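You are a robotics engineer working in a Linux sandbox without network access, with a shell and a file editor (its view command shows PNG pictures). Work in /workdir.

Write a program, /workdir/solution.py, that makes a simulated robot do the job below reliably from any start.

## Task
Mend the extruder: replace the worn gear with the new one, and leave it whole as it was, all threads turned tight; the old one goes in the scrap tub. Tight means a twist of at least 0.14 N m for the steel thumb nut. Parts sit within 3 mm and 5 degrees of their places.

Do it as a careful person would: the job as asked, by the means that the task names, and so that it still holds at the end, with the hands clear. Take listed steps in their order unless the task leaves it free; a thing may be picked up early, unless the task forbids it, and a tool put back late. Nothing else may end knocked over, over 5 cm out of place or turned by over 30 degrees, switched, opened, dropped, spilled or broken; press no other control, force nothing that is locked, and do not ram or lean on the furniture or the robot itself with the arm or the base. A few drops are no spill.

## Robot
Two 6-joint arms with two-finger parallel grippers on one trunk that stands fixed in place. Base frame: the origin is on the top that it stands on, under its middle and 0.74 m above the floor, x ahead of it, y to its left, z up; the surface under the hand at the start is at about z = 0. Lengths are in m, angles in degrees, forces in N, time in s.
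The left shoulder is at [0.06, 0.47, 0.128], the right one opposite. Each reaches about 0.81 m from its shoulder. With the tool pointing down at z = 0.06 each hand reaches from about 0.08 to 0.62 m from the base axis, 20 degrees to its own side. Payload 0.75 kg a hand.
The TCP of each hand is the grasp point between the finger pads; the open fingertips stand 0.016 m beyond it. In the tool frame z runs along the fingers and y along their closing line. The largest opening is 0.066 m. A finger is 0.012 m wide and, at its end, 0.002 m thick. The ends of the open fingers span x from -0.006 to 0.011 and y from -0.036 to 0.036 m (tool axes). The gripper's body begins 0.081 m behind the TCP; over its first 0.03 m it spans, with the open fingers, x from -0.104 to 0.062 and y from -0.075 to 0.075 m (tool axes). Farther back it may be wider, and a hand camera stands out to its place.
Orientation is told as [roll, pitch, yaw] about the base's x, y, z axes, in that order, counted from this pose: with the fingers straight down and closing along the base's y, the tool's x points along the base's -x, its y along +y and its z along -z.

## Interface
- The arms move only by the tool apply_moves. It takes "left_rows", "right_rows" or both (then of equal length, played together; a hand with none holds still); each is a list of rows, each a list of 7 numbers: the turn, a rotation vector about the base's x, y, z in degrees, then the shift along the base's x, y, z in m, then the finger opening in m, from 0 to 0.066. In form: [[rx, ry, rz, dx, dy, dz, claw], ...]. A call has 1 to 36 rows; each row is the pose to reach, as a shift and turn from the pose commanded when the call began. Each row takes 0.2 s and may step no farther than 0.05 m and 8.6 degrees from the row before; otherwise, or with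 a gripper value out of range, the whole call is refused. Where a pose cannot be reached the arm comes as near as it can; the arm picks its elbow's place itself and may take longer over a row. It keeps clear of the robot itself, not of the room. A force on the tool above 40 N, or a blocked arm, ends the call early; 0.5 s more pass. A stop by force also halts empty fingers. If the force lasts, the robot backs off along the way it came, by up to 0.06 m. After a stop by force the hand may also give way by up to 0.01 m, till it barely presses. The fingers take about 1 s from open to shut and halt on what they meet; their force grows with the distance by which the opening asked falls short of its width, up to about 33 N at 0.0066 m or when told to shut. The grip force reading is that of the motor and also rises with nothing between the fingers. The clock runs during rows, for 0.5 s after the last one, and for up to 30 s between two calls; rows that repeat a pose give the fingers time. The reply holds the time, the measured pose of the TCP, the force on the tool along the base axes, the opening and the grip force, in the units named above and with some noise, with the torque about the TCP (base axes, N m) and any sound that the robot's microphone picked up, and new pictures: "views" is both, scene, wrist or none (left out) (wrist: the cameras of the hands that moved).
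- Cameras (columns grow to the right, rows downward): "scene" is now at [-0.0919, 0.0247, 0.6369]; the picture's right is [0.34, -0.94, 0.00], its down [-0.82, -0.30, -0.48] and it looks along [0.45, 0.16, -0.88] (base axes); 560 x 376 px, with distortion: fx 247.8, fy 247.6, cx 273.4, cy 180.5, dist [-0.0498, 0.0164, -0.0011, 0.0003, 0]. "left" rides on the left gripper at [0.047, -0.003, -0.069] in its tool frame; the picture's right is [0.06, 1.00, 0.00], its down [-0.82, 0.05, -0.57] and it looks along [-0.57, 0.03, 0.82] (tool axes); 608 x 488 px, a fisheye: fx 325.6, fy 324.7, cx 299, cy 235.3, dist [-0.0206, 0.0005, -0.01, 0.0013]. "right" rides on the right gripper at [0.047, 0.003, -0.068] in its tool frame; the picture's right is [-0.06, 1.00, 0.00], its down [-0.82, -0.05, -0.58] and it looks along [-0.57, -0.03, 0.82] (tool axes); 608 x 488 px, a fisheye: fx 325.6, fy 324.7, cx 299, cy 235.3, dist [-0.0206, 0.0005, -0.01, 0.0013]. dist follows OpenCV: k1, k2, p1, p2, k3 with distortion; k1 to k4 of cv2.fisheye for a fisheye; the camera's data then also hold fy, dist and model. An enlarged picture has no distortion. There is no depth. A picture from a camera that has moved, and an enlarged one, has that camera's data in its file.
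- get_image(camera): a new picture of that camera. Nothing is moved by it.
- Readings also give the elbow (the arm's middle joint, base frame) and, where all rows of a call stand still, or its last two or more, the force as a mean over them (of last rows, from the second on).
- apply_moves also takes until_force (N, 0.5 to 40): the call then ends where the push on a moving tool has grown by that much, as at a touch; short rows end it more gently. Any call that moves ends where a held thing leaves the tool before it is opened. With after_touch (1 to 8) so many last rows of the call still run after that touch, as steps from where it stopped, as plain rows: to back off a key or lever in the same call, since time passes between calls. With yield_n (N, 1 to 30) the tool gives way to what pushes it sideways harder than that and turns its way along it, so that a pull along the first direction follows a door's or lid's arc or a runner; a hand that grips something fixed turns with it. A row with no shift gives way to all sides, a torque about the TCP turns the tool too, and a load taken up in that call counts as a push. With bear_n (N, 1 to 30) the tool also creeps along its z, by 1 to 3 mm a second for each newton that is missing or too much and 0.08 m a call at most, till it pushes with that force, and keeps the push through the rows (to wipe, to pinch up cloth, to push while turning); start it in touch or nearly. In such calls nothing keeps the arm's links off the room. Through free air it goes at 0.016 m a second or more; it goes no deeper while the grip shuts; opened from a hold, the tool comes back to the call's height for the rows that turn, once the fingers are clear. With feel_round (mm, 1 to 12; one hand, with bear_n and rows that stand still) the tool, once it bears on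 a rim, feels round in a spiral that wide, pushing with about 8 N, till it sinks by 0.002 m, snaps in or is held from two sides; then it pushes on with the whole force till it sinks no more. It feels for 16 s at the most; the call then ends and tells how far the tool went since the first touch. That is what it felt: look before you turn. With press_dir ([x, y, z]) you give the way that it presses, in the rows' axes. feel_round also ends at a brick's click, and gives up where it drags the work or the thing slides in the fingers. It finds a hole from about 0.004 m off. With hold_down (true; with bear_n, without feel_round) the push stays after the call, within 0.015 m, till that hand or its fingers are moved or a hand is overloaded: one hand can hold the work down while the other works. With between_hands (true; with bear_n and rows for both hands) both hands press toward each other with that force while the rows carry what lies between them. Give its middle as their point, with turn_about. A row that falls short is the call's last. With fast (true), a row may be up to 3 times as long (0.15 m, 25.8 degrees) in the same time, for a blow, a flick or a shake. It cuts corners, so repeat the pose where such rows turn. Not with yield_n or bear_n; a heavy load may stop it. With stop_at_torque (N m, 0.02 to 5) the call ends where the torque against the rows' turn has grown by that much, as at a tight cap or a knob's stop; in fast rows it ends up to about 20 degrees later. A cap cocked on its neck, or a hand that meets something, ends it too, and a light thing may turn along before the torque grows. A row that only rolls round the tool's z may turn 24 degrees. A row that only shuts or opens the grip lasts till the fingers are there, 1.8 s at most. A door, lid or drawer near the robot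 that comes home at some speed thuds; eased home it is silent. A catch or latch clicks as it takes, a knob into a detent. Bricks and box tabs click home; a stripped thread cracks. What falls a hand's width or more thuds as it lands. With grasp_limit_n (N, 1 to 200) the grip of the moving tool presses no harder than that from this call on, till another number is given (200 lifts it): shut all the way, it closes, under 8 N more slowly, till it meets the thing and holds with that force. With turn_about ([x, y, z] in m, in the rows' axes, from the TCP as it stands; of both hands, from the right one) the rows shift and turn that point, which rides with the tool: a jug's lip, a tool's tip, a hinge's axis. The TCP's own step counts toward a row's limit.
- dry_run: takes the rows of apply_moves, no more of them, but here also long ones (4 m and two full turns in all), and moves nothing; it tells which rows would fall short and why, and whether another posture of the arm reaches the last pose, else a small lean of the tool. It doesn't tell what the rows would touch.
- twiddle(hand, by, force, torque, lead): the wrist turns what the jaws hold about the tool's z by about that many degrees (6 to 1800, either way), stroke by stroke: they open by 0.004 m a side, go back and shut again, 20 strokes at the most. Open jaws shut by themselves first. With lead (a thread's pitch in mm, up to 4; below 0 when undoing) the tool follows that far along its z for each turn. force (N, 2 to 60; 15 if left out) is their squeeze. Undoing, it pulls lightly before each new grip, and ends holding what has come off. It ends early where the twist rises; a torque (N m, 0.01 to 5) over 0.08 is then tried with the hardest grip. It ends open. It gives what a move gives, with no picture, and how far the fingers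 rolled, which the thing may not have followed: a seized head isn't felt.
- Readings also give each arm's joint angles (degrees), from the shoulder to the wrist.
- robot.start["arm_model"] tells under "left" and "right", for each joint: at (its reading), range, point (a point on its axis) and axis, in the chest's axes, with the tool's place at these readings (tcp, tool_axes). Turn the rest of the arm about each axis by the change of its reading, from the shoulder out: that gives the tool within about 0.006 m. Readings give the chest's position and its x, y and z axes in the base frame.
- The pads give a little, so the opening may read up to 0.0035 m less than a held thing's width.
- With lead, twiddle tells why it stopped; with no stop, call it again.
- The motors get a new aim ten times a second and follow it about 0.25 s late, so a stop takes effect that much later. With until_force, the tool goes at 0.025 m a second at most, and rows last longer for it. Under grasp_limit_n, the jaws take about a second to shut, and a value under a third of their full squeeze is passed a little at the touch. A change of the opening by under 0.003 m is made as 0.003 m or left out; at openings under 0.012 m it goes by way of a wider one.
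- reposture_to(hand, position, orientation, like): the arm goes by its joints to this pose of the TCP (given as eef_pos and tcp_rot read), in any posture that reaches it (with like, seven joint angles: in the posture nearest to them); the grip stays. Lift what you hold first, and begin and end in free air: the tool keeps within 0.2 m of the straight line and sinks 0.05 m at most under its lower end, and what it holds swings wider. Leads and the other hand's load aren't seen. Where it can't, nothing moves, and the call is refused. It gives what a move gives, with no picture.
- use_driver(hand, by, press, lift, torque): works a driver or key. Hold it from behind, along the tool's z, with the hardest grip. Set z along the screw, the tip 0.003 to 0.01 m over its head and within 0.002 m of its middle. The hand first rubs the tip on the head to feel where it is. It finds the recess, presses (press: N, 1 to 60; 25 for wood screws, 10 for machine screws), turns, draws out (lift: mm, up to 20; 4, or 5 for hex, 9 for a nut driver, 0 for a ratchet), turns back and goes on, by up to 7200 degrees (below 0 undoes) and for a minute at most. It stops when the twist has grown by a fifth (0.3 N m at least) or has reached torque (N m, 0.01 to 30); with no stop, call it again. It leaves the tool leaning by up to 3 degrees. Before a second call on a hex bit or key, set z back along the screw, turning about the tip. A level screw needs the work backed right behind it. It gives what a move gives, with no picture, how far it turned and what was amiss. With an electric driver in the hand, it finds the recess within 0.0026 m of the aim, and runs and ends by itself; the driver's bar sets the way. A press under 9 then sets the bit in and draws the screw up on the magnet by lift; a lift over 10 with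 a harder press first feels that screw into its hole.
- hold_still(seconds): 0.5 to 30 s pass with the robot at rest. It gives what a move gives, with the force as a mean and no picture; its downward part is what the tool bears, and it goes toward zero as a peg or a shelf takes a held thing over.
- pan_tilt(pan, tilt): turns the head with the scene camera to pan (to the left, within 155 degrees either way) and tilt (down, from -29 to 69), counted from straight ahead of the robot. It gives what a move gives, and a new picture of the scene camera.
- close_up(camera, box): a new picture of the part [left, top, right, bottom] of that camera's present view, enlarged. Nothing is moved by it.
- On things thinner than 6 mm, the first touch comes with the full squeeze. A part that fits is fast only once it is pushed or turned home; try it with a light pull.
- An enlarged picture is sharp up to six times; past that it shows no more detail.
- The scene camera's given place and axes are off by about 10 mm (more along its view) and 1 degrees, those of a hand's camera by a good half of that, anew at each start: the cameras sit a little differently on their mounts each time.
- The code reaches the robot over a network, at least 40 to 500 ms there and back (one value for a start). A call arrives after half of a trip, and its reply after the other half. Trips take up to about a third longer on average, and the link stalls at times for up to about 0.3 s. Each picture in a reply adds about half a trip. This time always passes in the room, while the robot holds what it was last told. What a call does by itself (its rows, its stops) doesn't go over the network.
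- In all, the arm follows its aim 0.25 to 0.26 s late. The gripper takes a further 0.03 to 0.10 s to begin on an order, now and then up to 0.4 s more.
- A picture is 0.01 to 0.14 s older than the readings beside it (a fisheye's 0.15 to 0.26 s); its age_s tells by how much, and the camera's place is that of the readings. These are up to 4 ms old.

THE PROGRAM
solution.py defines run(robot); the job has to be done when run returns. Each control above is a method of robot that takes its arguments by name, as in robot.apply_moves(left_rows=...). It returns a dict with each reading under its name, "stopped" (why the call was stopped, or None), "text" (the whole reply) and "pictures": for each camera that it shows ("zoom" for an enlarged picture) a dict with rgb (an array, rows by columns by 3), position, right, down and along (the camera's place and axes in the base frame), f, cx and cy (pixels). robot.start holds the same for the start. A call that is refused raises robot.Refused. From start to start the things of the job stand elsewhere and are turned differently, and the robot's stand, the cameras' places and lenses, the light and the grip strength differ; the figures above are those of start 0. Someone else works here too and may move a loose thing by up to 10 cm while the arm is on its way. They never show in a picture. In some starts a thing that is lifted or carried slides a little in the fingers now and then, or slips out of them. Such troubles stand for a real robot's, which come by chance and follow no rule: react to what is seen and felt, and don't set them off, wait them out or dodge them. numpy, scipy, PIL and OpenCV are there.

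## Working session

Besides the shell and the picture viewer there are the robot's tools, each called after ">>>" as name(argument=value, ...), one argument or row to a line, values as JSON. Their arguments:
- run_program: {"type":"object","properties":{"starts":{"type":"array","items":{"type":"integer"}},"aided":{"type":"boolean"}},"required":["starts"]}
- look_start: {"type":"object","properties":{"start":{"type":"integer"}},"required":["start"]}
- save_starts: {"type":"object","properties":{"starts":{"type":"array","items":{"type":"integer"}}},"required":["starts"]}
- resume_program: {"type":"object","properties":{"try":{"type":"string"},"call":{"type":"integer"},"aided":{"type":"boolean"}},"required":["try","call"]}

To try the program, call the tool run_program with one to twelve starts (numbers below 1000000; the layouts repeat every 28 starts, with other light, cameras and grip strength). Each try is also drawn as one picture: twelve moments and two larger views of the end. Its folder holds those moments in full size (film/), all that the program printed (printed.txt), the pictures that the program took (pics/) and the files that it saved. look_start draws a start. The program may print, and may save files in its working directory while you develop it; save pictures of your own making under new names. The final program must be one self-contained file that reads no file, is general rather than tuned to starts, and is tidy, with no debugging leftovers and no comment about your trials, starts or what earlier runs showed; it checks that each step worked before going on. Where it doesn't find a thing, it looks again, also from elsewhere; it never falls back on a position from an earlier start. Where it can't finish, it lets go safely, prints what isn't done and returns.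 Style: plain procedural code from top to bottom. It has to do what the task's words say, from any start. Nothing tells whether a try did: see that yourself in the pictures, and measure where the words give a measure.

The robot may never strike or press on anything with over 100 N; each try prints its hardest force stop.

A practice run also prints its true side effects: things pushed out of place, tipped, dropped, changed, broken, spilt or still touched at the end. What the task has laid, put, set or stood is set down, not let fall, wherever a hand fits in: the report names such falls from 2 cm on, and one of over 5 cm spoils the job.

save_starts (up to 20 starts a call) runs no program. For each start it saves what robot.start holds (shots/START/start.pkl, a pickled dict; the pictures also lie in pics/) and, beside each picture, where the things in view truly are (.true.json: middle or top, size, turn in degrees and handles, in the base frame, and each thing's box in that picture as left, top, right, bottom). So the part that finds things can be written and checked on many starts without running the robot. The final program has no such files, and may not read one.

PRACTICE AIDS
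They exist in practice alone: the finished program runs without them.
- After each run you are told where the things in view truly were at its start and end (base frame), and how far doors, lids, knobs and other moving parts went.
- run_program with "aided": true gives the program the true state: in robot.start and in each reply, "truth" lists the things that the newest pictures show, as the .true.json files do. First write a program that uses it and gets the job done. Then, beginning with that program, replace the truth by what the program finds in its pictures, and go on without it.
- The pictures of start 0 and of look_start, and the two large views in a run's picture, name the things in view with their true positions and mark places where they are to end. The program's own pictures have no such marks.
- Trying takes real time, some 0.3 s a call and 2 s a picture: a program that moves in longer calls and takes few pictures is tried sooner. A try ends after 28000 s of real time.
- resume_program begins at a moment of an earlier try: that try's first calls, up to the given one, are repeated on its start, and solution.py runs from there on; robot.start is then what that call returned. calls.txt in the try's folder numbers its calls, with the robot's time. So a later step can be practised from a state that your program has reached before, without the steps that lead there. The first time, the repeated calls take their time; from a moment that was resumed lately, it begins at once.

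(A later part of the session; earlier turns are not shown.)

```bash
cd /workdir && sed -n 830,1300p sol.py
```

```text
        pic = scene_picture(robot, around(guess, 80 if part == 'bridge' else 45), 30)
        T = confirm(pic, part, [guess], (3, 3) if part == 'bridge' else (1, 3))
        if T is not None and -15 < T[2, 3] < 22:
            ray = T[:3, 3] - pic['eye'][:3, 3]
            PLACE[part] = at(*-ray * T[2, 3] / ray[2]) @ T
            log('search', part, brief(T), brief(PLACE[part]), truth(part))  #D
            return
    for hand in ARM:
        get_acquainted(robot, hand)
        side = np.sign(SHOULDER[hand][1])
        for y in (40, 120, 200, 280):
            for x in (90, 0):
                view = stance((x, y * side, TRAVEL - 12), -90 * side)
                if passable(robot, hand, view):
                    travel(robot, hand, view)
                    pic = hand_picture(robot, hand)
                    T = confirm(pic, part, guesses_for([pic], part, around(view, 130), 0, .5), (3, 5))
                    if T is not None and -8 < T[2, 3] < 12:
                        PLACE[part] = T
                        return
    raise RuntimeError('the %s was not found' % part)


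# ---------------------------------------------------------------------------- handling parts

def grip_point(part, T, lean=0.):
    return carry(T, (0, 0, SHAPE[part]['grip'] + .08 * abs(lean)))


def holder_of(part):
    return next((hand for hand in ARM if ARM[hand]['holds'] == part), None)


def plan_grip(robot, part, goal=None):
    """The hand and tool pose to pick the part up with, such that the hand can take it on to the goal."""
    if part not in PLACE:
        search(robot, part)
    T, options = PLACE[part], []
    for hand in ARM:
        if part == 'bridge':
            yaws = [yaw_of(T) + facing(hand)]
        else:
            yaws = [facing(hand)] if part in MOUNTED else range(0, 360, 10)
        options += [(.3 * abs(lean) + 2 * (hand == 'left'), hand, stance(grip_point(part, T, lean), yaw, lean))
                    for lean in lean_to_reach(hand, grip_point(part, T if goal is None else goal))
                    for yaw in yaws]
    return choose(robot, options, part)


def pick_up(robot, hand, part, grip):
    arm, planned, shape = ARM[hand], PLACE[part], SHAPE[part]
    get_acquainted(robot, hand)
    travel(robot, hand, raised(grip, 45))
    fingers(robot, hand, shape['width'] + 12)
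    offset = inv(at(*planned[:3, 3], yaw_of(planned) * (part == 'bridge'))) @ grip
    for tries in (1, 4):
        T = look_at(robot, hand, part)
        turn = wrap(yaw_of(T) - yaw_of(planned)) if part == 'bridge' else 0
        if apart(T, planned) > 20 or abs(turn) > 10:
            raise RuntimeError('the %s has been moved' % part)
        grip = at(*T[:3, 3], yaw_of(T) * (part == 'bridge')) @ offset
        approach(robot, hand, raised(grip, 12), 1.2, tries=tries)
    if lower(robot, hand, grip[2, 3] + .5, stride=5) and tool(hand)[2, 3] > grip[2, 3] + 3:
        raise RuntimeError('the fingers met something on the way to the %s' % part)
    fingers(robot, hand, 0)
    log('gripped', part, opening(hand), gap(grip, tool(hand)).round(1), NOW[hand + '_gripper_force'])  #D
    if not -3.5 < opening(hand) - shape['width'] < 1.5:
        raise RuntimeError('the fingers missed the %s' % part)
    arm['holds'], arm['grip'] = part, inv(tool(hand)) @ PLACE.pop(part)
    if part in MOUNTED:
        MOUNTED.remove(part)
        rise(robot, hand, tool(hand)[2, 3] + SEAT[part][2] - T[2, 3] + 5, 5)
    else:
        rise(robot, hand, tool(hand)[2, 3] + 20, 8)


def fetch(robot, part, goal=None):
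    """Gives the hand that holds the part."""
    if holder_of(part) is None:
        hand, grip = plan_grip(robot, part, goal)
        pick_up(robot, hand, part, grip)
    return holder_of(part)


def upright(hand, target, yaw):
    """The tool pose, at about this yaw, at which the held part stands upright at the target."""
    grip = ARM[hand]['grip']
    if ARM[hand]['holds'] == 'bridge':
        return target @ inv(grip)
    start = stance((0, 0, 0), yaw)
    axis = (start @ grip)[:3, 2]
    across = np.cross(axis, (0, 0, 1))
    T = pose(across / (norm(across) + 1e-9) * np.degrees(np.arccos(min(axis[2], 1.)))) @ start
    return at(*(target[:3, 3] - (T @ grip)[:3, 3])) @ T


def let_go(robot, hand):
    """Open the fingers and draw them up off the part."""
    arm = ARM[hand]
    part = arm['holds']
    send(robot, hand, [raised(arm['aim'], 4)])
    PLACE[part], arm['holds'] = tool(hand) @ arm['grip'], None
    fingers(robot, hand, SHAPE[part]['width'] + 12)
    rise(robot, hand, tool(hand)[2, 3] + 25, 8)


def free_spots(part, reserved=()):
    """Poses on the bench with room for the part and the fingers, with their drawbacks, best first."""
    points, wood = ROOM['bench']
    free = wood.copy()
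    for other, T in [item for item in PLACE.items() if item[0] not in MOUNTED] + list(reserved):
        free &= (abs(carry(inv(T), points)[..., :2]) > SHAPE[other]['half'][:2]).any(2)
    free &= (points[..., 0] > -70) & (points[..., 0] < 200)
    room = 2 * cv2.distanceTransform(free.astype('u1'), cv2.DIST_L2, 5)
    if part == 'bridge':
        room = cv2.erode(room, np.ones((1, 51)))
    else:
        room = room - SHAPE[part]['half'][0] + 9
    reach = norm(points[..., :2] - SHOULDER['right'][:2], axis=2)
    drawback = (.04 * norm(points[..., :2] - ROOM['extruder'][:2, 3], axis=2) - np.minimum(room, 38)
                + .3 * np.maximum(190 - reach, 0) + .1 * np.maximum(reach - 450, 0)
                + .2 * np.maximum(points[..., 0] - ROOM['extruder'][0, 3], 0)
                + .3 * np.maximum(140 - norm(points[..., :2], axis=2), 0))
    cells = np.argwhere((room > 22)[::4, ::4]) * 4
    return sorted(((drawback[i, j], at(*points[i, j])) for i, j in cells), key=lambda spot: spot[0])


def put_down(robot, hand, targets, ignored=None):
    """Set the held part down at the best of the targets (drawback, pose)."""
    arm = ARM[hand]
    part = arm['holds']
    yaws = (0,) if part == 'bridge' else range(0, 360, 30)
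    _, T = choose(robot, [(drawback, hand, upright(hand, target, yaw))
                          for drawback, target in targets for yaw in yaws], ignored)
    floor = (T @ arm['grip'])[2, 3]
    travel(robot, hand, raised(T, 40))
    lower(robot, hand, floor + 1, arm['grip'], 6, 12)
    height = (tool(hand) @ arm['grip'])[2, 3] - floor
    log('put', part, round(height, 1), truth(part))  #D
    if height > 7:
        ROOM['changed'] = True
        raise RuntimeError('something is in the way of the %s' % part)
    let_go(robot, hand)
    look_at(robot, hand, part)


def lay_aside(robot, part):
    hand = fetch(robot, part)
    if ROOM.pop('changed', False):
        survey(robot)
    reserved = [('bridge', T) for _, T in free_spots('bridge')[:1] if 'bridge' in MOUNTED]
    put_down(robot, hand, free_spots(part, reserved)[:40])


def scrap(robot, part):
    if ROOM.pop('changed', False) or 'tub' not in ROOM:
        survey(robot)
    if 'tub' not in ROOM:
        raise RuntimeError('the scrap tub was not found')
    hand = fetch(robot, part, raised(ROOM['tub'], -26))
    put_down(robot, hand, [(0, raised(ROOM['tub'], -26))], 'tub')
    survey(robot)
    if (abs(carry(inv(ROOM['tub']), PLACE[part][:3, 3])[:2]) > (22, 37)).any():
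        raise RuntimeError('the %s is not in the tub' % part)


def sight_pin(robot, hand, part, lean):
    """A held part hides its pin. So the empty hand first takes its bearings from where it will be."""
    get_acquainted(robot, hand)
    T = stance(grip_point(part, seat_of(part, SEAT[part][2] + 12)), facing(hand), lean)
    travel(robot, hand, raised(T, 20))
    fingers(robot, hand, 40)
    approach(robot, hand, T, 1, tries=1)
    take_bearings(hand_picture(robot, hand), hand)


def mount(robot, part):
    """Thread the part onto its pin and let it down to its seat."""
    _, rest, tip = SEAT[part]
    hand = holder_of(part)
    if hand is None:
        hand, grip = plan_grip(robot, part, seat_of(part))
        sight_pin(robot, hand, part, np.copysign(tilt_of(grip), -grip[2, 0]))
        pick_up(robot, hand, part, grip)
    arm, yaw = ARM[hand], facing(hand)
    travel(robot, hand, upright(hand, seat_of(part, tip + 30), yaw))
    for attempt in range(8):
        approach(robot, hand, upright(hand, seat_of(part, tip + 15), yaw), 1, tries=1)
        look_in_hand(robot, hand)
        aside = carry(at(0, 0, 0, 137.5 * attempt), (.7 * (attempt > 1), 0, 0))
        target = upright(hand, at(*aside) @ seat_of(part, tip + 3), yaw)
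        approach(robot, hand, target, .5, arm['grip'], 8)
        threaded = not lower(robot, hand, tip - 4, arm['grip'], 1.5, push=14)
        log('thread', part, attempt, threaded, truth(part))  #D
        if threaded:
            break
    else:
        raise RuntimeError('the %s does not go onto its pin' % part)
    for turn in (4, -8, 6, 0):
        lower(robot, hand, rest + 1, arm['grip'], 4, 6, 10)
        height = (tool(hand) @ arm['grip'])[2, 3] - rest
        log('seat', part, round(height, 1), truth(part))  #D
        if height < 2.5 or not turn:
            break
        follow(robot, hand, [nudge(arm['aim'], np.array([0, 0, turn * (part != 'bridge'), 0, 0, 5]))])
    if height > 2.5:
        raise RuntimeError('the %s does not go down' % part)
    let_go(robot, hand)
    MOUNTED.add(part)
    miss = gap(seat_of(part), look_at(robot, hand, part))
    if norm(miss[3:5]) > 2.5 or abs(miss[5]) > 2:
        raise RuntimeError('the %s does not sit right' % part)


# ---------------------------------------------------------------------------- turning the nuts

def nut_height(robot, nut):
    """Look at the nut on its stud. Gives the height of its underside."""
    get_acquainted(robot, 'right')
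    travel(robot, 'right', stance(grip_point(nut, seat_of(nut, NUT_LOOSE + 28)), 90))
    fingers(robot, 'right', 28)
    return look_at(robot, 'right', nut)[2, 3]


def straddle(robot, nut, offset):
    """Put the open fingers round the nut, its axis so far from the tool's."""
    T = stance(grip_point(nut, seat_of(nut, PLACE[nut][2, 3])), 90) @ at(PAD[0] - offset, 0, 0)
    approach(robot, 'right', raised(T, 12), 1., tries=4)
    if lower(robot, 'right', T[2, 3] + 1, stride=5):
        raise RuntimeError('the fingers met something on the way to the %s' % nut)


def twist(robot, nut, degrees):
    """One slow stroke with the nut in the middle of the pads. Gives the twist that is left at its end."""
    straddle(robot, nut, PAD[0])
    fingers(robot, 'right', 0)
    axis = ARM['right']['aim'] @ at(PAD[0], 0, 0)
    send(robot, 'right', [axis @ at(0, 0, -2 * s, -degrees * s) @ at(-PAD[0], 0, 0)
                          for s in np.linspace(0, 1, 15)])
    torque = abs(NOW['right_moment'][2])
    log('twist', nut, degrees, torque, opening('right'), (inv(tool('right')) @ PLACE[nut])[:3, 3].round(1), truth(nut))  #D
    leave_nut(robot)
    return torque


def leave_nut(robot):
    fingers(robot, 'right', 28)
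    rise(robot, 'right', tool('right')[2, 3] + 15)
    reset_aim(robot, 'right')


def stroke_range(nut):
    """The widest range of the wrist's roll over the nut, either side of 0, that is clear of the leaflet."""
    centre = stance(grip_point(nut, seat_of(nut, NUT_DOWN)), 90)
    boxes = [ROOM['leaflet']] if 'leaflet' in ROOM else []
    ends = []
    for way in (-1, 1):
        angle = 40
        while angle < 150 and clearance(centre @ at(0, 0, 0, -way * (angle + 10)), boxes) > 10:
            angle += 10
        ends.append(way * angle)
    return ends


def spin(robot, nut, turns, torque=None):
    """Turn the nut stroke by stroke, counterclockwise for turns above 0, or until the torque is met."""
    arm = ARM['right']
    start, end = stroke_range(nut)[::1 if turns > 0 else -1]
    height = PLACE[nut][2, 3]
    straddle(robot, nut, 0)
    hub = raised(arm['aim'], 4)
    for _ in range(int(abs(turns) * 360 / abs(end - start)) + 1):
        goal = carry(seat_of(nut, height), (0, 0, NUT['grip'] + PAD[2]))
        hub = at(*np.clip(.6 * (goal - tool('right')[:3, 3]), -3, 3)) @ hub
        now = wrap(yaw_of(arm['aim']) - yaw_of(hub))
        back, forth = ([hub @ at(0, 0, 0, -angle) for angle in np.linspace(a, b, int(abs(b - a) / 22) + 2)]
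                       for a, b in ((now, start), (start, end)))
        send(robot, 'right', [arm['aim']] + back, 27)
        if tool('right')[2, 3] < NUT_DOWN + 16.5:
            raise RuntimeError('the fingers have sunk onto the bridge')
        reached = send(robot, 'right', forth, 0, torque)
        log('  stroke', (tool('right')[:3, 3] - goal).round(1), opening('right'), NOW['right_moment'][2], reached, truth(nut))  #D
        height = np.clip(height + PITCH * (end - start) / 360, NUT_DOWN, NUT_LOOSE)
        if reached:
            break
    leave_nut(robot)


def unscrew(robot, nut):
    """Turn the nut until it has left the thread and only rests on the stud."""
    height = nut_height(robot, nut)
    for _ in range(4):
        if height < NUT_DOWN + .7:
            twist(robot, nut, 70)
        spin(robot, nut, (NUT_LOOSE - height) / PITCH + 1)
        height = nut_height(robot, nut)
        if height > NUT_LOOSE - .7:
            return
    raise RuntimeError('the %s does not come loose' % nut)


def screw_down(robot, nut):
    """Run the nut down to the bridge, then tighten it until four strokes have ended at the full twist."""
    if nut not in MOUNTED:
        mount(robot, nut)
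    for _ in range(4):
        height = nut_height(robot, nut)
        if height < NUT_DOWN + .7:
            break
        spin(robot, nut, -(height - NUT_DOWN) / PITCH - 1.5, .15)
    else:
        raise RuntimeError('the %s does not run down' % nut)
    firm = 0
    for _ in range(14):
        firm += twist(robot, nut, -70) >= TIGHT
        if firm == 4:
            return
    raise RuntimeError('the %s does not get tight' % nut)


# ---------------------------------------------------------------------------- the job

def recover(robot):
    """After a mishap: note what has left the fingers, open empty ones, and lift the hands."""
    for hand, arm in ARM.items():
        if arm['parked']:
            continue
        fingers(robot, hand, arm['width'])
        if arm['holds'] and opening(hand) < SHAPE[arm['holds']]['width'] - 4:
            arm['holds'] = None
        if not arm['holds']:
            fingers(robot, hand, max(opening(hand), 30))
        rise(robot, hand, TRAVEL - 20, 8)
        reset_aim(robot, hand)


def persist(robot, action, part):
    """Do one step of the job, and begin it anew after a mishap."""
    for remaining in reversed(range(8)):
        try:
            stage(robot, action, part)  #D
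            return action(robot, part)
        except (RuntimeError, robot.Refused) as trouble:
            log('TROUBLE', action.__name__, part, trouble, truth(part))  #D
            recover(robot)
            if not remaining:
                raise


def begin(robot):
    NOW.update(robot.start)
    for store in (ARM, ROOM, PLACE, MOUNTED):
        store.clear()
    for hand in SHOULDER:
        ARM[hand] = {'aim': measured(hand), 'width': min(opening(hand), 66.), 'error': np.zeros(6),
                     'mount': inv(measured(hand)) @ camera_pose(robot.start['pictures'][hand]),
                     'mount known': False, 'sighted': False, 'parked': False, 'holds': None}
    for hand in ARM:
        park(robot, hand)
    MOUNTED.update(set(SHAPE) - {'new gear'})
    find_extruder(robot)
    for part in MOUNTED:
        PLACE[part] = seat_of(part, NUT_DOWN if SHAPE[part] is NUT else None)
    search(robot, 'new gear')


STEPS = [(unscrew, 'right nut'), (lay_aside, 'right nut'), (unscrew, 'left nut'), (lay_aside, 'left nut'),
         (lay_aside, 'bridge'), (lay_aside, 'bearing'), (scrap, 'worn gear'),
         (mount, 'new gear'), (mount, 'bearing'), (mount, 'bridge'),
         (screw_down, 'right nut'), (screw_down, 'left nut')]


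def run(robot):
    done = 0
    try:
        begin(robot)
        for action, part in STEPS:
            persist(robot, action, part)
            done += 1
        print('The gear is replaced and both nuts are tight.')
    except (RuntimeError, robot.Refused) as trouble:
        print('Stopped: %s. Not done: %s.' % (trouble, ', '.join(
            '%s the %s' % (action.__name__.replace('_', ' '), part) for action, part in STEPS[done:])))
    for hand in ARM:
        park(robot, hand)
```

```bash
cd /workdir && cat dev.py mk.py sm.py
```

```text
# ============================ dev hooks
import pickle, time, traceback, builtins, copy
np.set_printoptions(suppress=True, linewidth=200)
DEV = {'calls': 0, 'truth': {}, 'n': 0, 't0': time.time(), 'stage': 0, 'save': True}
def log(*a):
    if DEV.get('stdout'): return builtins.print(*a)
    with open('log.txt', 'a') as f: builtins.print('%d %.0f' % (DEV['calls'], NOW.get('clock', 0)), *a, file=f)
def brief(T):
    return None if T is None else '(%.1f %.1f %.1f y%.1f t%.1f)' % (*T[:3, 3], yaw_of(T), tilt_of(T))
def truth(part):
    key = 'nut' if 'nut' in part else part
    ts = [t for n, l in DEV['truth'].items() if key in n for t in l]
    return 'T' + ' '.join('(%d %d %d y%s t%s)' % (*[round(1000 * v) for v in t.get('centre', t.get('top'))], t.get('yaw'), t.get('tilt')) for t in ts) if ts else ''
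def drawn(pic, model, T, scale=1):
    im = cv2.resize(pic['rgb'].astype('u1'), None, fx=scale, fy=scale, interpolation=cv2.INTER_CUBIC)
    for kind, points, normals, where in outlines(pic, model, T, 4):
        e, tr = find_edges(pic, kind, where, normals, 3)
        for a, b, t in zip(where, e, tr):
            u = ((a + .5) * scale - .5).round().astype(int)
            cv2.circle(im, tuple(map(int, u)), scale // 2, (0, 255, 0) if t > .3 and norm(a - b) < 1.3 else (255, 0, 255) if t > .3 else (255, 0, 0), -1)
    return im
def keep(name, pic, model=None, T=None):
    if not DEV['save']: return
    base = 'k%04d_%s' % (DEV['calls'], name)
    if model is None:
        pickle.dump(({**pic, 'rgb': cv2.imencode('.png', pic['rgb'].astype('u1'))[1], 'hidden': cv2.imencode('.png', pic['hidden'])[1]}, state()), open(base + '.pkl', 'wb'))
    else:
        cv2.imwrite(base + '.jpg', drawn(pic, model, T)[..., ::-1], [cv2.IMWRITE_JPEG_QUALITY, 92])
def load(f):
    pic, st = pickle.load(open(f, 'rb'))
    pic['rgb'] = cv2.imdecode(pic['rgb'], -1).astype('f4'); pic['hidden'] = cv2.imdecode(pic['hidden'], -1)
    restore(st)
    return pic
def keep_map(image, wood):
    if DEV['save']: cv2.imwrite('k%04d_map.jpg' % DEV['calls'], np.vstack([image, image * np.where(wood, .3, 1)[..., None]])[::-1, ::-1, ::-1].astype('u1'))
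def state(full=False):
    return {'NOW': {k: v for k, v in NOW.items() if k not in ('pictures', 'arm_model')}, 'ARM': ARM, 'PLACE': PLACE, 'MOUNTED': MOUNTED,
            'ROOM': {k: v for k, v in ROOM.items() if full or k != 'bench'}, 'calls': DEV['calls']}
def restore(st):
    for n in ('NOW', 'ARM', 'PLACE', 'MOUNTED', 'ROOM'):
        globals()[n].clear(); globals()[n].update(st[n])
    DEV['calls'] = st['calls']
def stage(robot, action, part):
    log('==== STAGE', action.__name__, part, 'real %.0f' % (time.time() - DEV['t0']))
    pickle.dump({**state(True), 'step': STEPS.index((action, part)) if (action, part) in STEPS else None}, open('s%04d.pkl' % DEV['calls'], 'wb'))
class Counted:
    def __init__(self, robot): self.r = robot; self.start = robot.start; self.Refused = robot.Refused; self.note(robot.start)
    def note(self, r):
        new = {}
        for t in r.get('truth', []): new.setdefault(t['name'], []).append(t)
        if new: DEV['truth'] = new
    def __getattr__(self, n):
        def call(**k):
            DEV['calls'] += 1
            r = getattr(self.r, n)(**k); self.note(r)
            extra = [l for l in r['text'].split('\n') if any(w in l for w in ('sound', 'thud', 'click', 'crack', 'heard', 'reach,', 'stopped'))]
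            if extra and n != 'dry_run': log('  TEXT', extra)
            return r
        return call
real_run = run
def run(robot):
    robot = Counted(robot)
    try: main(robot)
    except Exception: log('CRASH', traceback.format_exc()); raise
    log('END real %.0f' % (time.time() - DEV['t0']))
def main(robot): real_run(robot)
def resume(robot, f, last=None):
    st = pickle.load(open('/workdir/runs/' + f, 'rb')); restore(st); NOW.update(robot.start)
    for action, part in STEPS[st['step']:last]: persist(robot, action, part)
import sys,py_compile
s=open('sol.py').read()
if sys.argv[1:]==['final']: s=''.join(l for l in s.splitlines(True) if not l.rstrip().endswith('#D'))
else: s+=open('dev.py').read()+(''.join(a+'\n' for a in sys.argv[1:]))
open('solution.py','w').write(s);py_compile.compile('solution.py',doraise=True)
"""summary of runs: python3 sm.py 028"""
import sys,glob,re
for d in sorted(glob.glob('runs/%s_*'%sys.argv[1])):
    L=open(d+'/log.txt').read().split('\n')
    print('==',d, L[-2][:40])
    g=[l.split()[-1] for l in L if ' gripped ' in l]
    print('  grip',g[:1],'thread',[l.split(' T(')[0].split()[-2] for l in L if ' thread ' in l and 'True' in l],'seat',[l.split(' T(')[0].split()[-1] for l in L if ' seat ' in l],'put',[l.split(' T(')[0].split()[-1] for l in L if ' put ' in l])
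    print('  twist',' '.join(l.split()[6] for l in L if ' twist ' in l),'| stops',sum('torque grew' in l for l in L),'| maxF',max([float(l.split(',')[-1][:-1]) for l in L if '  lower' in l]+[0]))
    n=0
    for l in L:
        if 'TROUBLE' in l or 'CRASH' in l or ('TEXT' in l and 'torque grew' not in l):
            n+=1
            if n<=int((sys.argv+[6])[2]): print('  ',l[:190])
    if n: print('  ',n,'notes')
```

```bash
cd /workdir && ls runs | tail -12; python3 sm.py 028 8; grep -E "STAGE|look |twist|stroke" runs/028_start35/log.txt | cut -c1-200 | head -120
```

```text
024_start28
024_start35
025_start28
026_start28
027_start28
028_start32
028_start34
028_start35
028_start39
028_start41
028_start45
029_start41
== runs/028_start32 800 1434 END real 936
  grip ['33.5'] thread ['0', '0', '0', '0', '0'] seat ['0.6', '0.6', '0.0', '-0.1', '-0.3'] put ['1.7', '-2.9', '0.3', '-0.7', '1.3']
  twist 0.06 0.01 0.06 0.09 0.09 0.06 0.08 0.11 0.1 0.06 0.09 0.18 0.15 0.1 0.15 0.21 0.1 0.12 0.11 0.12 0.13 0.14 0.16 0.18 0.18 | stops 2 | maxF 17.8
   119 265   TEXT ['stopped in row 10 (right hand): the held thing left the tool; the commanded pose is now the measured one']
   119 268 TROUBLE unscrew left nut stopped in row 10 (right hand): the held thing left the tool; the commanded pose is now the measured one T(95 34 106 y-124.0 t12) (-29 -150 6 y-88.0 t0)
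   136 292   TEXT ['stopped in row 14 (right hand): the held thing left the tool; the commanded pose is now the measured one']
   136 296 TROUBLE unscrew left nut stopped in row 14 (right hand): the held thing left the tool; the commanded pose is now the measured one T(95 34 106 y148.0 t0) (-29 -150 6 y-88.0 t0)
   4 notes
== runs/028_start34 656 1271 END real 865
  grip ['32.8'] thread ['0', '0', '0', '0', '0'] seat ['0.2', '0.9', '0.2', '-0.6', '0.4'] put ['-0.2', '2.4', '1.3', '1.2', '-0.7']
  twist 0.02 0.05 0.16 0.17 0.23 0.15 0.16 0.15 0.14 0.13 0.13 0.14 | stops 1 | maxF 19.0
   308 587 TROUBLE mount bearing the bearing is not where it was T(-45 -206 4 y-10.0 t0)
   570 1100   TEXT ["right hand out of reach, approached as far as the arm can: row 13 (row 13: the arm would meet the robot's body; short by 0.0 m and 11.0 degrees)"]
   570 1104 TROUBLE screw_down left nut the arm fell short T(95 -16 102 y76.0 t0) (95 -124 101 y85.0 t0)
   588 1142   TEXT ["right hand out of reach, approached as far as the arm can: row 4 (row 4: the arm would meet the robot's body; short by 0.0 m and 8.0 degrees)"]
   588 1145 TROUBLE screw_down left nut the arm fell short T(95 -16 101 y146.0 t0) (95 -124 101 y85.0 t0)
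   5 notes
== runs/028_start35 651 1213 END real 813
  grip ['24.0'] thread ['0', '0', '0', '0', '0'] seat ['0.9', '0.3', '0.2', '1.3', '-1.0'] put ['1.0', '-0.2', '0.2', '0.3', '3.7']
  twist 0.01 0.06 0.17 0.18 0.18 0.09 0.16 0.08 0.08 0.17 0.14 0.14 0.15 | stops 2 | maxF 19.1
== runs/028_start39 787 1293 END real 848
  grip ['23.0'] thread ['0', '0', '0', '0'] seat ['9.2', '-0.2', '0.6', '1.9', '-5.6'] put ['2.4', '0.3', '1.0', '0.4', '-2.4']
  twist 0.07 | stops 22 | maxF 18.9
   466 780   TEXT ['stopped in row 12 (right hand): the held thing left the tool; the commanded pose is now the measured one']
   466 785 TROUBLE screw_down right nut stopped in row 12 (right hand): the held thing left the tool; the commanded pose is now the measured one T(-26 -141 6 y149.0 t0) (95 -174 101 y45.0 t0)
   479 804   TEXT ['stopped in row 12 (right hand): the held thing left the tool; the commanded pose is now the measured one']
   479 809 TROUBLE screw_down right nut stopped in row 12 (right hand): the held thing left the tool; the commanded pose is now the measured one T(-26 -141 6 y149.0 t0) (95 -174 101 y43.0 t0)
   504 846   TEXT ['stopped in row 13 (right hand): the held thing left the tool; the commanded pose is now the measured one']
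   504 852 TROUBLE screw_down right nut stopped in row 13 (right hand): the held thing left the tool; the commanded pose is now the measured one T(-26 -141 6 y149.0 t0) (95 -174 101 y38.0 t0)
   556 928   TEXT ['stopped in row 13 (right hand): the held thing left the tool; the commanded pose is now the measured one']
   556 934 TROUBLE screw_down right nut stopped in row 13 (right hand): the held thing left the tool; the commanded pose is now the measured one T(-26 -141 6 y149.0 t0) (95 -174 101 y37.0 t0)
   12 notes
== runs/028_start41 1240 608 END real 618
  grip ['24.2'] thread ['0'] seat ['1.0'] put ['3.0', '0.6', '0.2', '1.8', '-0.3']
  twist 0.13 0.02 | stops 0 | maxF 18.4
   273 489   TEXT ["right hand out of reach, approached as far as the arm can: row 2 (row 2: the arm would meet the robot's body; short by 0.003 m and 0.0 degrees)"]
   273 490 TROUBLE mount new gear the arm fell short T(186 -373 14 y22.0 t0)
   391 597 TROUBLE mount bearing the bearing is not where it was T(-45 -360 4 y-62.0 t0)
   520 608 TROUBLE mount bearing no hand gets there T(-45 -360 4 y-62.0 t0)
   640 608 TROUBLE mount bearing no hand gets there T(-45 -360 4 y-62.0 t0)
   760 608 TROUBLE mount bearing no hand gets there T(-45 -360 4 y-62.0 t0)
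   880 608 TROUBLE mount bearing no hand gets there T(-45 -360 4 y-62.0 t0)
   1000 608 TROUBLE mount bearing no hand gets there T(-45 -360 4 y-62.0 t0)
   10 notes
== runs/028_start45 248 466 END real 324
  grip ['24.6'] thread [] seat [] put ['0.6', '0.3', '-0.0', '-0.9']
  twist 0.0 0.02 | stops 0 | maxF 21.9
   229 447 TROUBLE scrap worn gear no hand gets there T(95 -129 121 y-91.0 t1)
   232 450 TROUBLE scrap worn gear no hand gets there T(95 -129 140 y-91.0 t1)
   234 452 TROUBLE scrap worn gear no hand gets there T(95 -129 141 y-91.0 t1)
   236 453 TROUBLE scrap worn gear no hand gets there T(95 -129 141 y-91.0 t1)
   238 455 TROUBLE scrap worn gear no hand gets there T(95 -129 141 y-91.0 t1)
   240 457 TROUBLE scrap worn gear no hand gets there T(96 -128 142 y-91.0 t1)
   242 458 TROUBLE scrap worn gear no hand gets there T(96 -128 142 y-91.0 t1)
   244 460 TROUBLE scrap worn gear no hand gets there T(96 -128 142 y-91.0 t1)
   8 notes
10 16 ==== STAGE unscrew right nut real 14
16 29 look right nut (100.3 -87.4 95.5 y-0.6 t0.0) T(95 34 101 y-90.0 t0) (95 -74 101 y-90.0 t0)
24 46 twist right nut 70 0.01 16.6 [ 3.7 -0.3 18.2] T(95 34 101 y-90.0 t0) (95 -74 101 y-21.0 t0)
33 63   stroke [-1.  -1.9  1. ] 16.6 -0.02 False T(95 34 101 y-90.0 t0) (95 -74 102 y-83.0 t0)
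35 72   stroke [-0.4 -1.1  0.9] 16.9 0.05 False T(95 34 101 y-90.0 t0) (95 -74 102 y-144.0 t0)
37 80   stroke [-0.  -0.7  0. ] 16.6 -0.05 False T(95 34 101 y-90.0 t0) (95 -74 103 y155.0 t0)
39 87   stroke [ 0.2 -0.1 -0.5] 16.9 0.0 False T(95 34 101 y-90.0 t0) (95 -74 104 y94.0 t0)
41 96   stroke [ 0.1 -0.3 -0.9] 16.9 0.04 False T(95 34 101 y-90.0 t0) (95 -74 104 y27.0 t0)
43 103   stroke [-0.2 -0.6 -1.1] 16.6 0.03 False T(95 34 101 y-90.0 t0) (95 -74 105 y-35.0 t0)
45 111   stroke [ 0.1 -0.1 -1.5] 16.9 0.05 False T(95 34 101 y-90.0 t0) (95 -74 106 y-95.0 t0)
47 119   stroke [ 0.4  0.2 -1.2] 16.6 0.04 False T(95 34 101 y-90.0 t0) (95 -74 106 y-156.0 t1)
54 130 look right nut (100.4 -87.2 100.5 y-0.6 t0.2) T(95 34 101 y-90.0 t0) (95 -74 106 y-156.0 t0)
54 130 ==== STAGE lay_aside right nut real 82
58 134 look right nut (100.4 -87.1 100.3 y-0.6 t0.2) T(95 34 101 y-90.0 t0) (95 -74 106 y-156.0 t0)
60 137 look right nut (100.4 -87.2 100.4 y-0.6 t0.5) T(95 34 101 y-90.0 t0) (95 -74 106 y-156.0 t0)
82 166 look right nut (62.7 -168.2 0.8 y29.4 t0.2) T(95 34 101 y-90.0 t0) (57 -154 6 y-128.0 t0)
82 166 ==== STAGE unscrew left nut real 109
86 174 look left nut (101.3 19.9 95.2 y-0.6 t0.1) T(95 34 101 y-90.0 t0) (57 -154 6 y-128.0 t0)
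92 187 twist left nut 70 0.06 16.6 [ 3.3 -0.5 20.5] T(95 34 101 y-21.0 t0) (57 -154 6 y-128.0 t0)
102 208   stroke [ 0.  -1.3  3.4] 16.6 -0.02 False T(95 34 102 y-83.0 t0) (57 -154 6 y-128.0 t0)
104 216   stroke [ 0.3 -0.7  2. ] 16.9 -0.02 False T(95 34 102 y-150.0 t0) (57 -154 6 y-128.0 t0)
106 223   stroke [ 0.3 -0.5  0.6] 16.6 0.0 False T(95 34 103 y143.0 t0) (57 -154 6 y-128.0 t0)
108 231   stroke [ 0.4 -0.5 -0.6] 16.9 0.0 False T(95 34 104 y77.0 t0) (57 -154 6 y-128.0 t0)
110 240   stroke [ 0.2 -0.5 -0.1] 16.6 -0.05 False T(95 34 104 y15.0 t0) (57 -154 6 y-128.0 t0)
112 248   stroke [ 1.4  1.  -0.6] 16.9 -0.03 False T(95 34 105 y-46.0 t0) (57 -154 6 y-128.0 t0)
114 256   stroke [ 0.8  0.2 -1.9] 16.6 0.02 False T(95 34 106 y-111.0 t0) (57 -154 6 y-128.0 t0)
116 264   stroke [ 0.8  0.2 -1.6] 16.6 -0.02 False T(95 34 106 y-175.0 t2) (57 -154 6 y-128.0 t0)
118 272   stroke [ 0.4  0.2 -1.2] 16.6 -0.04 False T(95 34 106 y118.0 t2) (57 -154 6 y-128.0 t0)
125 283 look left nut (101.0 20.8 99.5 y-0.6 t0.2) T(95 34 106 y118.0 t0) (57 -154 6 y-128.0 t0)
125 283 ==== STAGE lay_aside left nut real 189
129 286 look left nut (101.0 20.6 99.8 y-0.6 t0.3) T(95 34 106 y118.0 t0) (57 -154 6 y-128.0 t0)
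131 289 look left nut (100.9 21.0 99.5 y-0.6 t0.2) T(95 34 106 y118.0 t0) (57 -154 6 y-128.0 t0)
154 319 look left nut (-33.5 -144.6 -0.2 y29.3 t0.0) T(-39 -130 6 y149.0 t0) (57 -154 6 y-128.0 t0)
154 319 ==== STAGE lay_aside bridge real 217
159 327 look bridge (100.8 -33.4 85.4 y-0.5 t0.2) T(95 -20 90 y-90.0 t0)
161 330 look bridge (100.8 -33.2 85.1 y-0.5 t0.1) T(95 -20 90 y-90.0 t0)
183 360 look bridge (14.9 -153.0 -0.0 y0.1 t0.1) T(9 -139 5 y-89.0 t0)
183 360 ==== STAGE lay_aside bearing real 251
188 367 look bearing (100.7 -40.8 76.4 y-0.6 t0.0) T(95 -28 80 y-90.0 t0)
190 371 look bearing (100.7 -40.9 76.6 y-0.5 t0.1) T(95 -28 80 y-90.0 t0)
214 406 look bearing (-33.4 -192.8 0.0 y29.8 t0.1) T(-38 -179 4 y-59.0 t0)
214 406 ==== STAGE scrap worn gear real 288
224 425 look worn gear (100.8 -40.7 49.0 y-0.5 t0.4) T(95 -28 62 y-90.0 t0)
226 428 look worn gear (100.9 -40.2 49.6 y-0.5 t0.5) T(95 -28 62 y-90.0 t0)
247 458 look worn gear (101.3 233.1 3.7 y-0.5 t1.0) T(98 248 18 y-90.0 t0)
252 464 ==== STAGE mount new gear real 328
261 482 look new gear (31.3 -310.4 0.2 y-0.3 t0.5) T(27 -296 14 y119.0 t0)
263 485 look new gear (31.3 -310.5 0.7 y-0.5 t0.3) T(27 -296 14 y119.0 t0)
302 548 look new gear (100.6 -41.1 48.5 y-10.0 t0.6) T(95 -28 62 y109.0 t0)
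302 548 ==== STAGE mount bearing real 383
311 563 look bearing (-33.2 -192.9 0.0 y29.8 t0.1) T(-38 -179 4 y-59.0 t0)
313 566 look bearing (-32.8 -193.1 0.6 y29.8 t0.2) T(-38 -179 4 y-59.0 t0)
343 612 look bearing (100.8 -40.8 76.8 y9.4 t0.4) T(95 -28 80 y-80.0 t0)
343 612 ==== STAGE mount bridge real 430
352 625 look bridge (14.8 -153.4 0.7 y0.1 t0.1) T(9 -139 5 y-89.0 t0)
354 628 look bridge (15.2 -153.5 0.3 y0.0 t0.1) T(9 -139 5 y-89.0 t0)
386 678 look bridge (100.8 -33.2 85.0 y-0.6 t0.3) T(96 -19 90 y-90.0 t0)
386 678 ==== STAGE screw_down right nut real 480
396 693 look right nut (62.3 -168.5 0.6 y29.4 t0.5) T(-39 -130 6 y149.0 t0) (57 -154 6 y-128.0 t0)
398 696 look right nut (62.1 -168.7 0.4 y29.4 t0.3) T(-39 -130 6 y149.0 t0) (57 -154 6 y-128.0 t0)
427 746 look right nut (99.8 -87.8 99.8 y9.4 t0.1) T(-39 -130 6 y149.0 t0) (95 -74 106 y-145.0 t0)
430 749 look right nut (99.8 -87.7 99.7 y9.4 t0.1) T(-39 -130 6 y149.0 t0) (95 -74 106 y-145.0 t0)
438 768   stroke [-0.  -1.1 -1.3] 16.9 0.02 False T(-39 -130 6 y149.0 t0) (95 -74 105 y-82.0 t0)
440 776   stroke [-0.1 -0.9 -0.8] 16.6 0.04 False T(-39 -130 6 y149.0 t0) (95 -74 104 y-21.0 t0)
442 784   stroke [-0.4 -0.2  0.6] 16.6 0.0 False T(-39 -130 6 y149.0 t0) (95 -74 104 y39.0 t0)
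444 792   stroke [-0.5 -0.   0.9] 16.9 -0.01 False T(-39 -130 6 y149.0 t0) (95 -74 103 y105.0 t0)
446 801   stroke [-0.6  0.2  0.6] 16.6 -0.03 False T(-39 -130 6 y149.0 t0) (95 -74 102 y169.0 t0)
448 809   stroke [-0.6 -0.1  0.8] 16.9 0.08 False T(-39 -130 6 y149.0 t0) (95 -74 102 y-129.0 t0)
450 817   stroke [-0.6 -0.1  0.9] 16.6 0.03 False T(-39 -130 6 y149.0 t0) (95 -74 101 y-68.0 t0)
452 824   stroke [ 2.  -5.2  1. ] 15.8 -0.08 True T(-39 -130 6 y149.0 t0) (95 -74 101 y-162.0 t0)
459 833 look right nut (99.9 -87.8 95.1 y9.4 t0.2) T(-39 -130 6 y149.0 t0) (95 -74 101 y-162.0 t0)
466 847 twist right nut -70 0.17 16.6 [ 2.7  0.5 18.5] T(-39 -130 6 y149.0 t0) (95 -74 101 y-164.0 t0)
476 866 twist right nut -70 0.18 16.9 [ 4.4  0.5 18.7] T(-39 -130 6 y149.0 t0) (95 -74 101 y-166.0 t0)
486 885 twist right nut -70 0.18 16.9 [ 5.9  0.4 18.4] T(-39 -130 6 y149.0 t0) (95 -74 101 y-167.0 t0)
495 901 twist right nut -70 0.09 16.9 [ 4.8  0.2 19.4] T(-39 -130 6 y149.0 t0) (95 -74 101 y-168.0 t0)
504 917 twist right nut -70 0.16 16.9 [ 3.7  0.4 19.2] T(-39 -130 6 y149.0 t0) (95 -74 101 y-169.0 t0)
507 921 ==== STAGE screw_down left nut real 636
519 938 look left nut (-34.3 -144.5 -0.1 y29.3 t0.3) T(-39 -130 6 y149.0 t0) (95 -74 101 y-169.0 t0)
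521 941 look left nut (-34.0 -144.9 0.1 y29.3 t0.4) T(-39 -130 6 y149.0 t0) (95 -74 101 y-169.0 t0)
551 990 look left nut (100.5 21.1 99.3 y-1.4 t0.3) T(95 34 106 y123.0 t0) (95 -74 101 y-169.0 t0)
554 992 look left nut (100.6 20.8 99.7 y-1.4 t0.4) T(95 34 106 y123.0 t0) (95 -74 101 y-169.0 t0)
561 1009   stroke [-0.2 -0.9  0.8] 16.9 0.04 False T(95 34 105 y-176.0 t0) (95 -74 101 y-169.0 t0)
563 1017   stroke [-1.1  0.4  0.8] 16.6 0.04 False T(95 34 104 y-112.0 t0) (95 -74 101 y-169.0 t0)
565 1025   stroke [-0.2 -1.3 -3.2] 16.9 0.05 False T(95 34 104 y-48.0 t0) (95 -74 101 y-169.0 t0)
567 1033   stroke [-1.5  1.4  0.7] 16.6 0.02 False T(95 34 103 y19.0 t0) (95 -74 101 y-169.0 t0)
569 1042   stroke [-0.8 -0.1 -1. ] 16.9 0.0 False T(95 34 102 y86.0 t0) (95 -74 101 y-169.0 t0)
571 1050   stroke [-0.9  0.4 -0.2] 16.9 0.01 False T(95 34 102 y155.0 t0) (95 -74 101 y-169.0 t0)
573 1058   stroke [-0.4 -0.7  1. ] 16.6 0.01 False T(95 34 101 y-99.0 t0) (95 -74 101 y-169.0 t0)
575 1066   stroke [-7.1 -3.5  1.3] 14.0 -0.05 True T(95 34 101 y95.0 t0) (95 -74 101 y-169.0 t0)
582 1075 look left nut (100.7 20.6 95.1 y-1.4 t0.7) T(95 34 101 y95.0 t0) (95 -74 101 y-169.0 t0)
592 1097 twist left nut -70 0.08 16.9 [ 4.5  0.1 18.3] T(95 34 101 y94.0 t0) (95 -74 101 y-169.0 t0)
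601 1115 twist left nut -70 0.08 16.9 [ 1.5 -0.2 19.6] T(95 34 101 y93.0 t0) (95 -74 101 y-169.0 t0)
612 1137 twist left nut -70 0.17 16.9 [ 2.3 -0.1 17.2] T(95 34 101 y93.0 t0) (95 -74 101 y-169.0 t0)
623 1158 twist left nut -70 0.14 16.9 [ 3.7 -0.4 18.8] T(95 34 101 y92.0 t0) (95 -74 101 y-169.0 t0)
633 1177 twist left nut -70 0.14 16.9 [ 3.4 -0.1 17.8] T(95 34 101 y91.0 t0) (95 -74 101 y-169.0 t0)
645 1203 twist left nut -70 0.15 16.9 [ 4.6 -0.1 18.6] T(95 34 101 y90.0 t0) (95 -74 101 y-169.0 t0)
```

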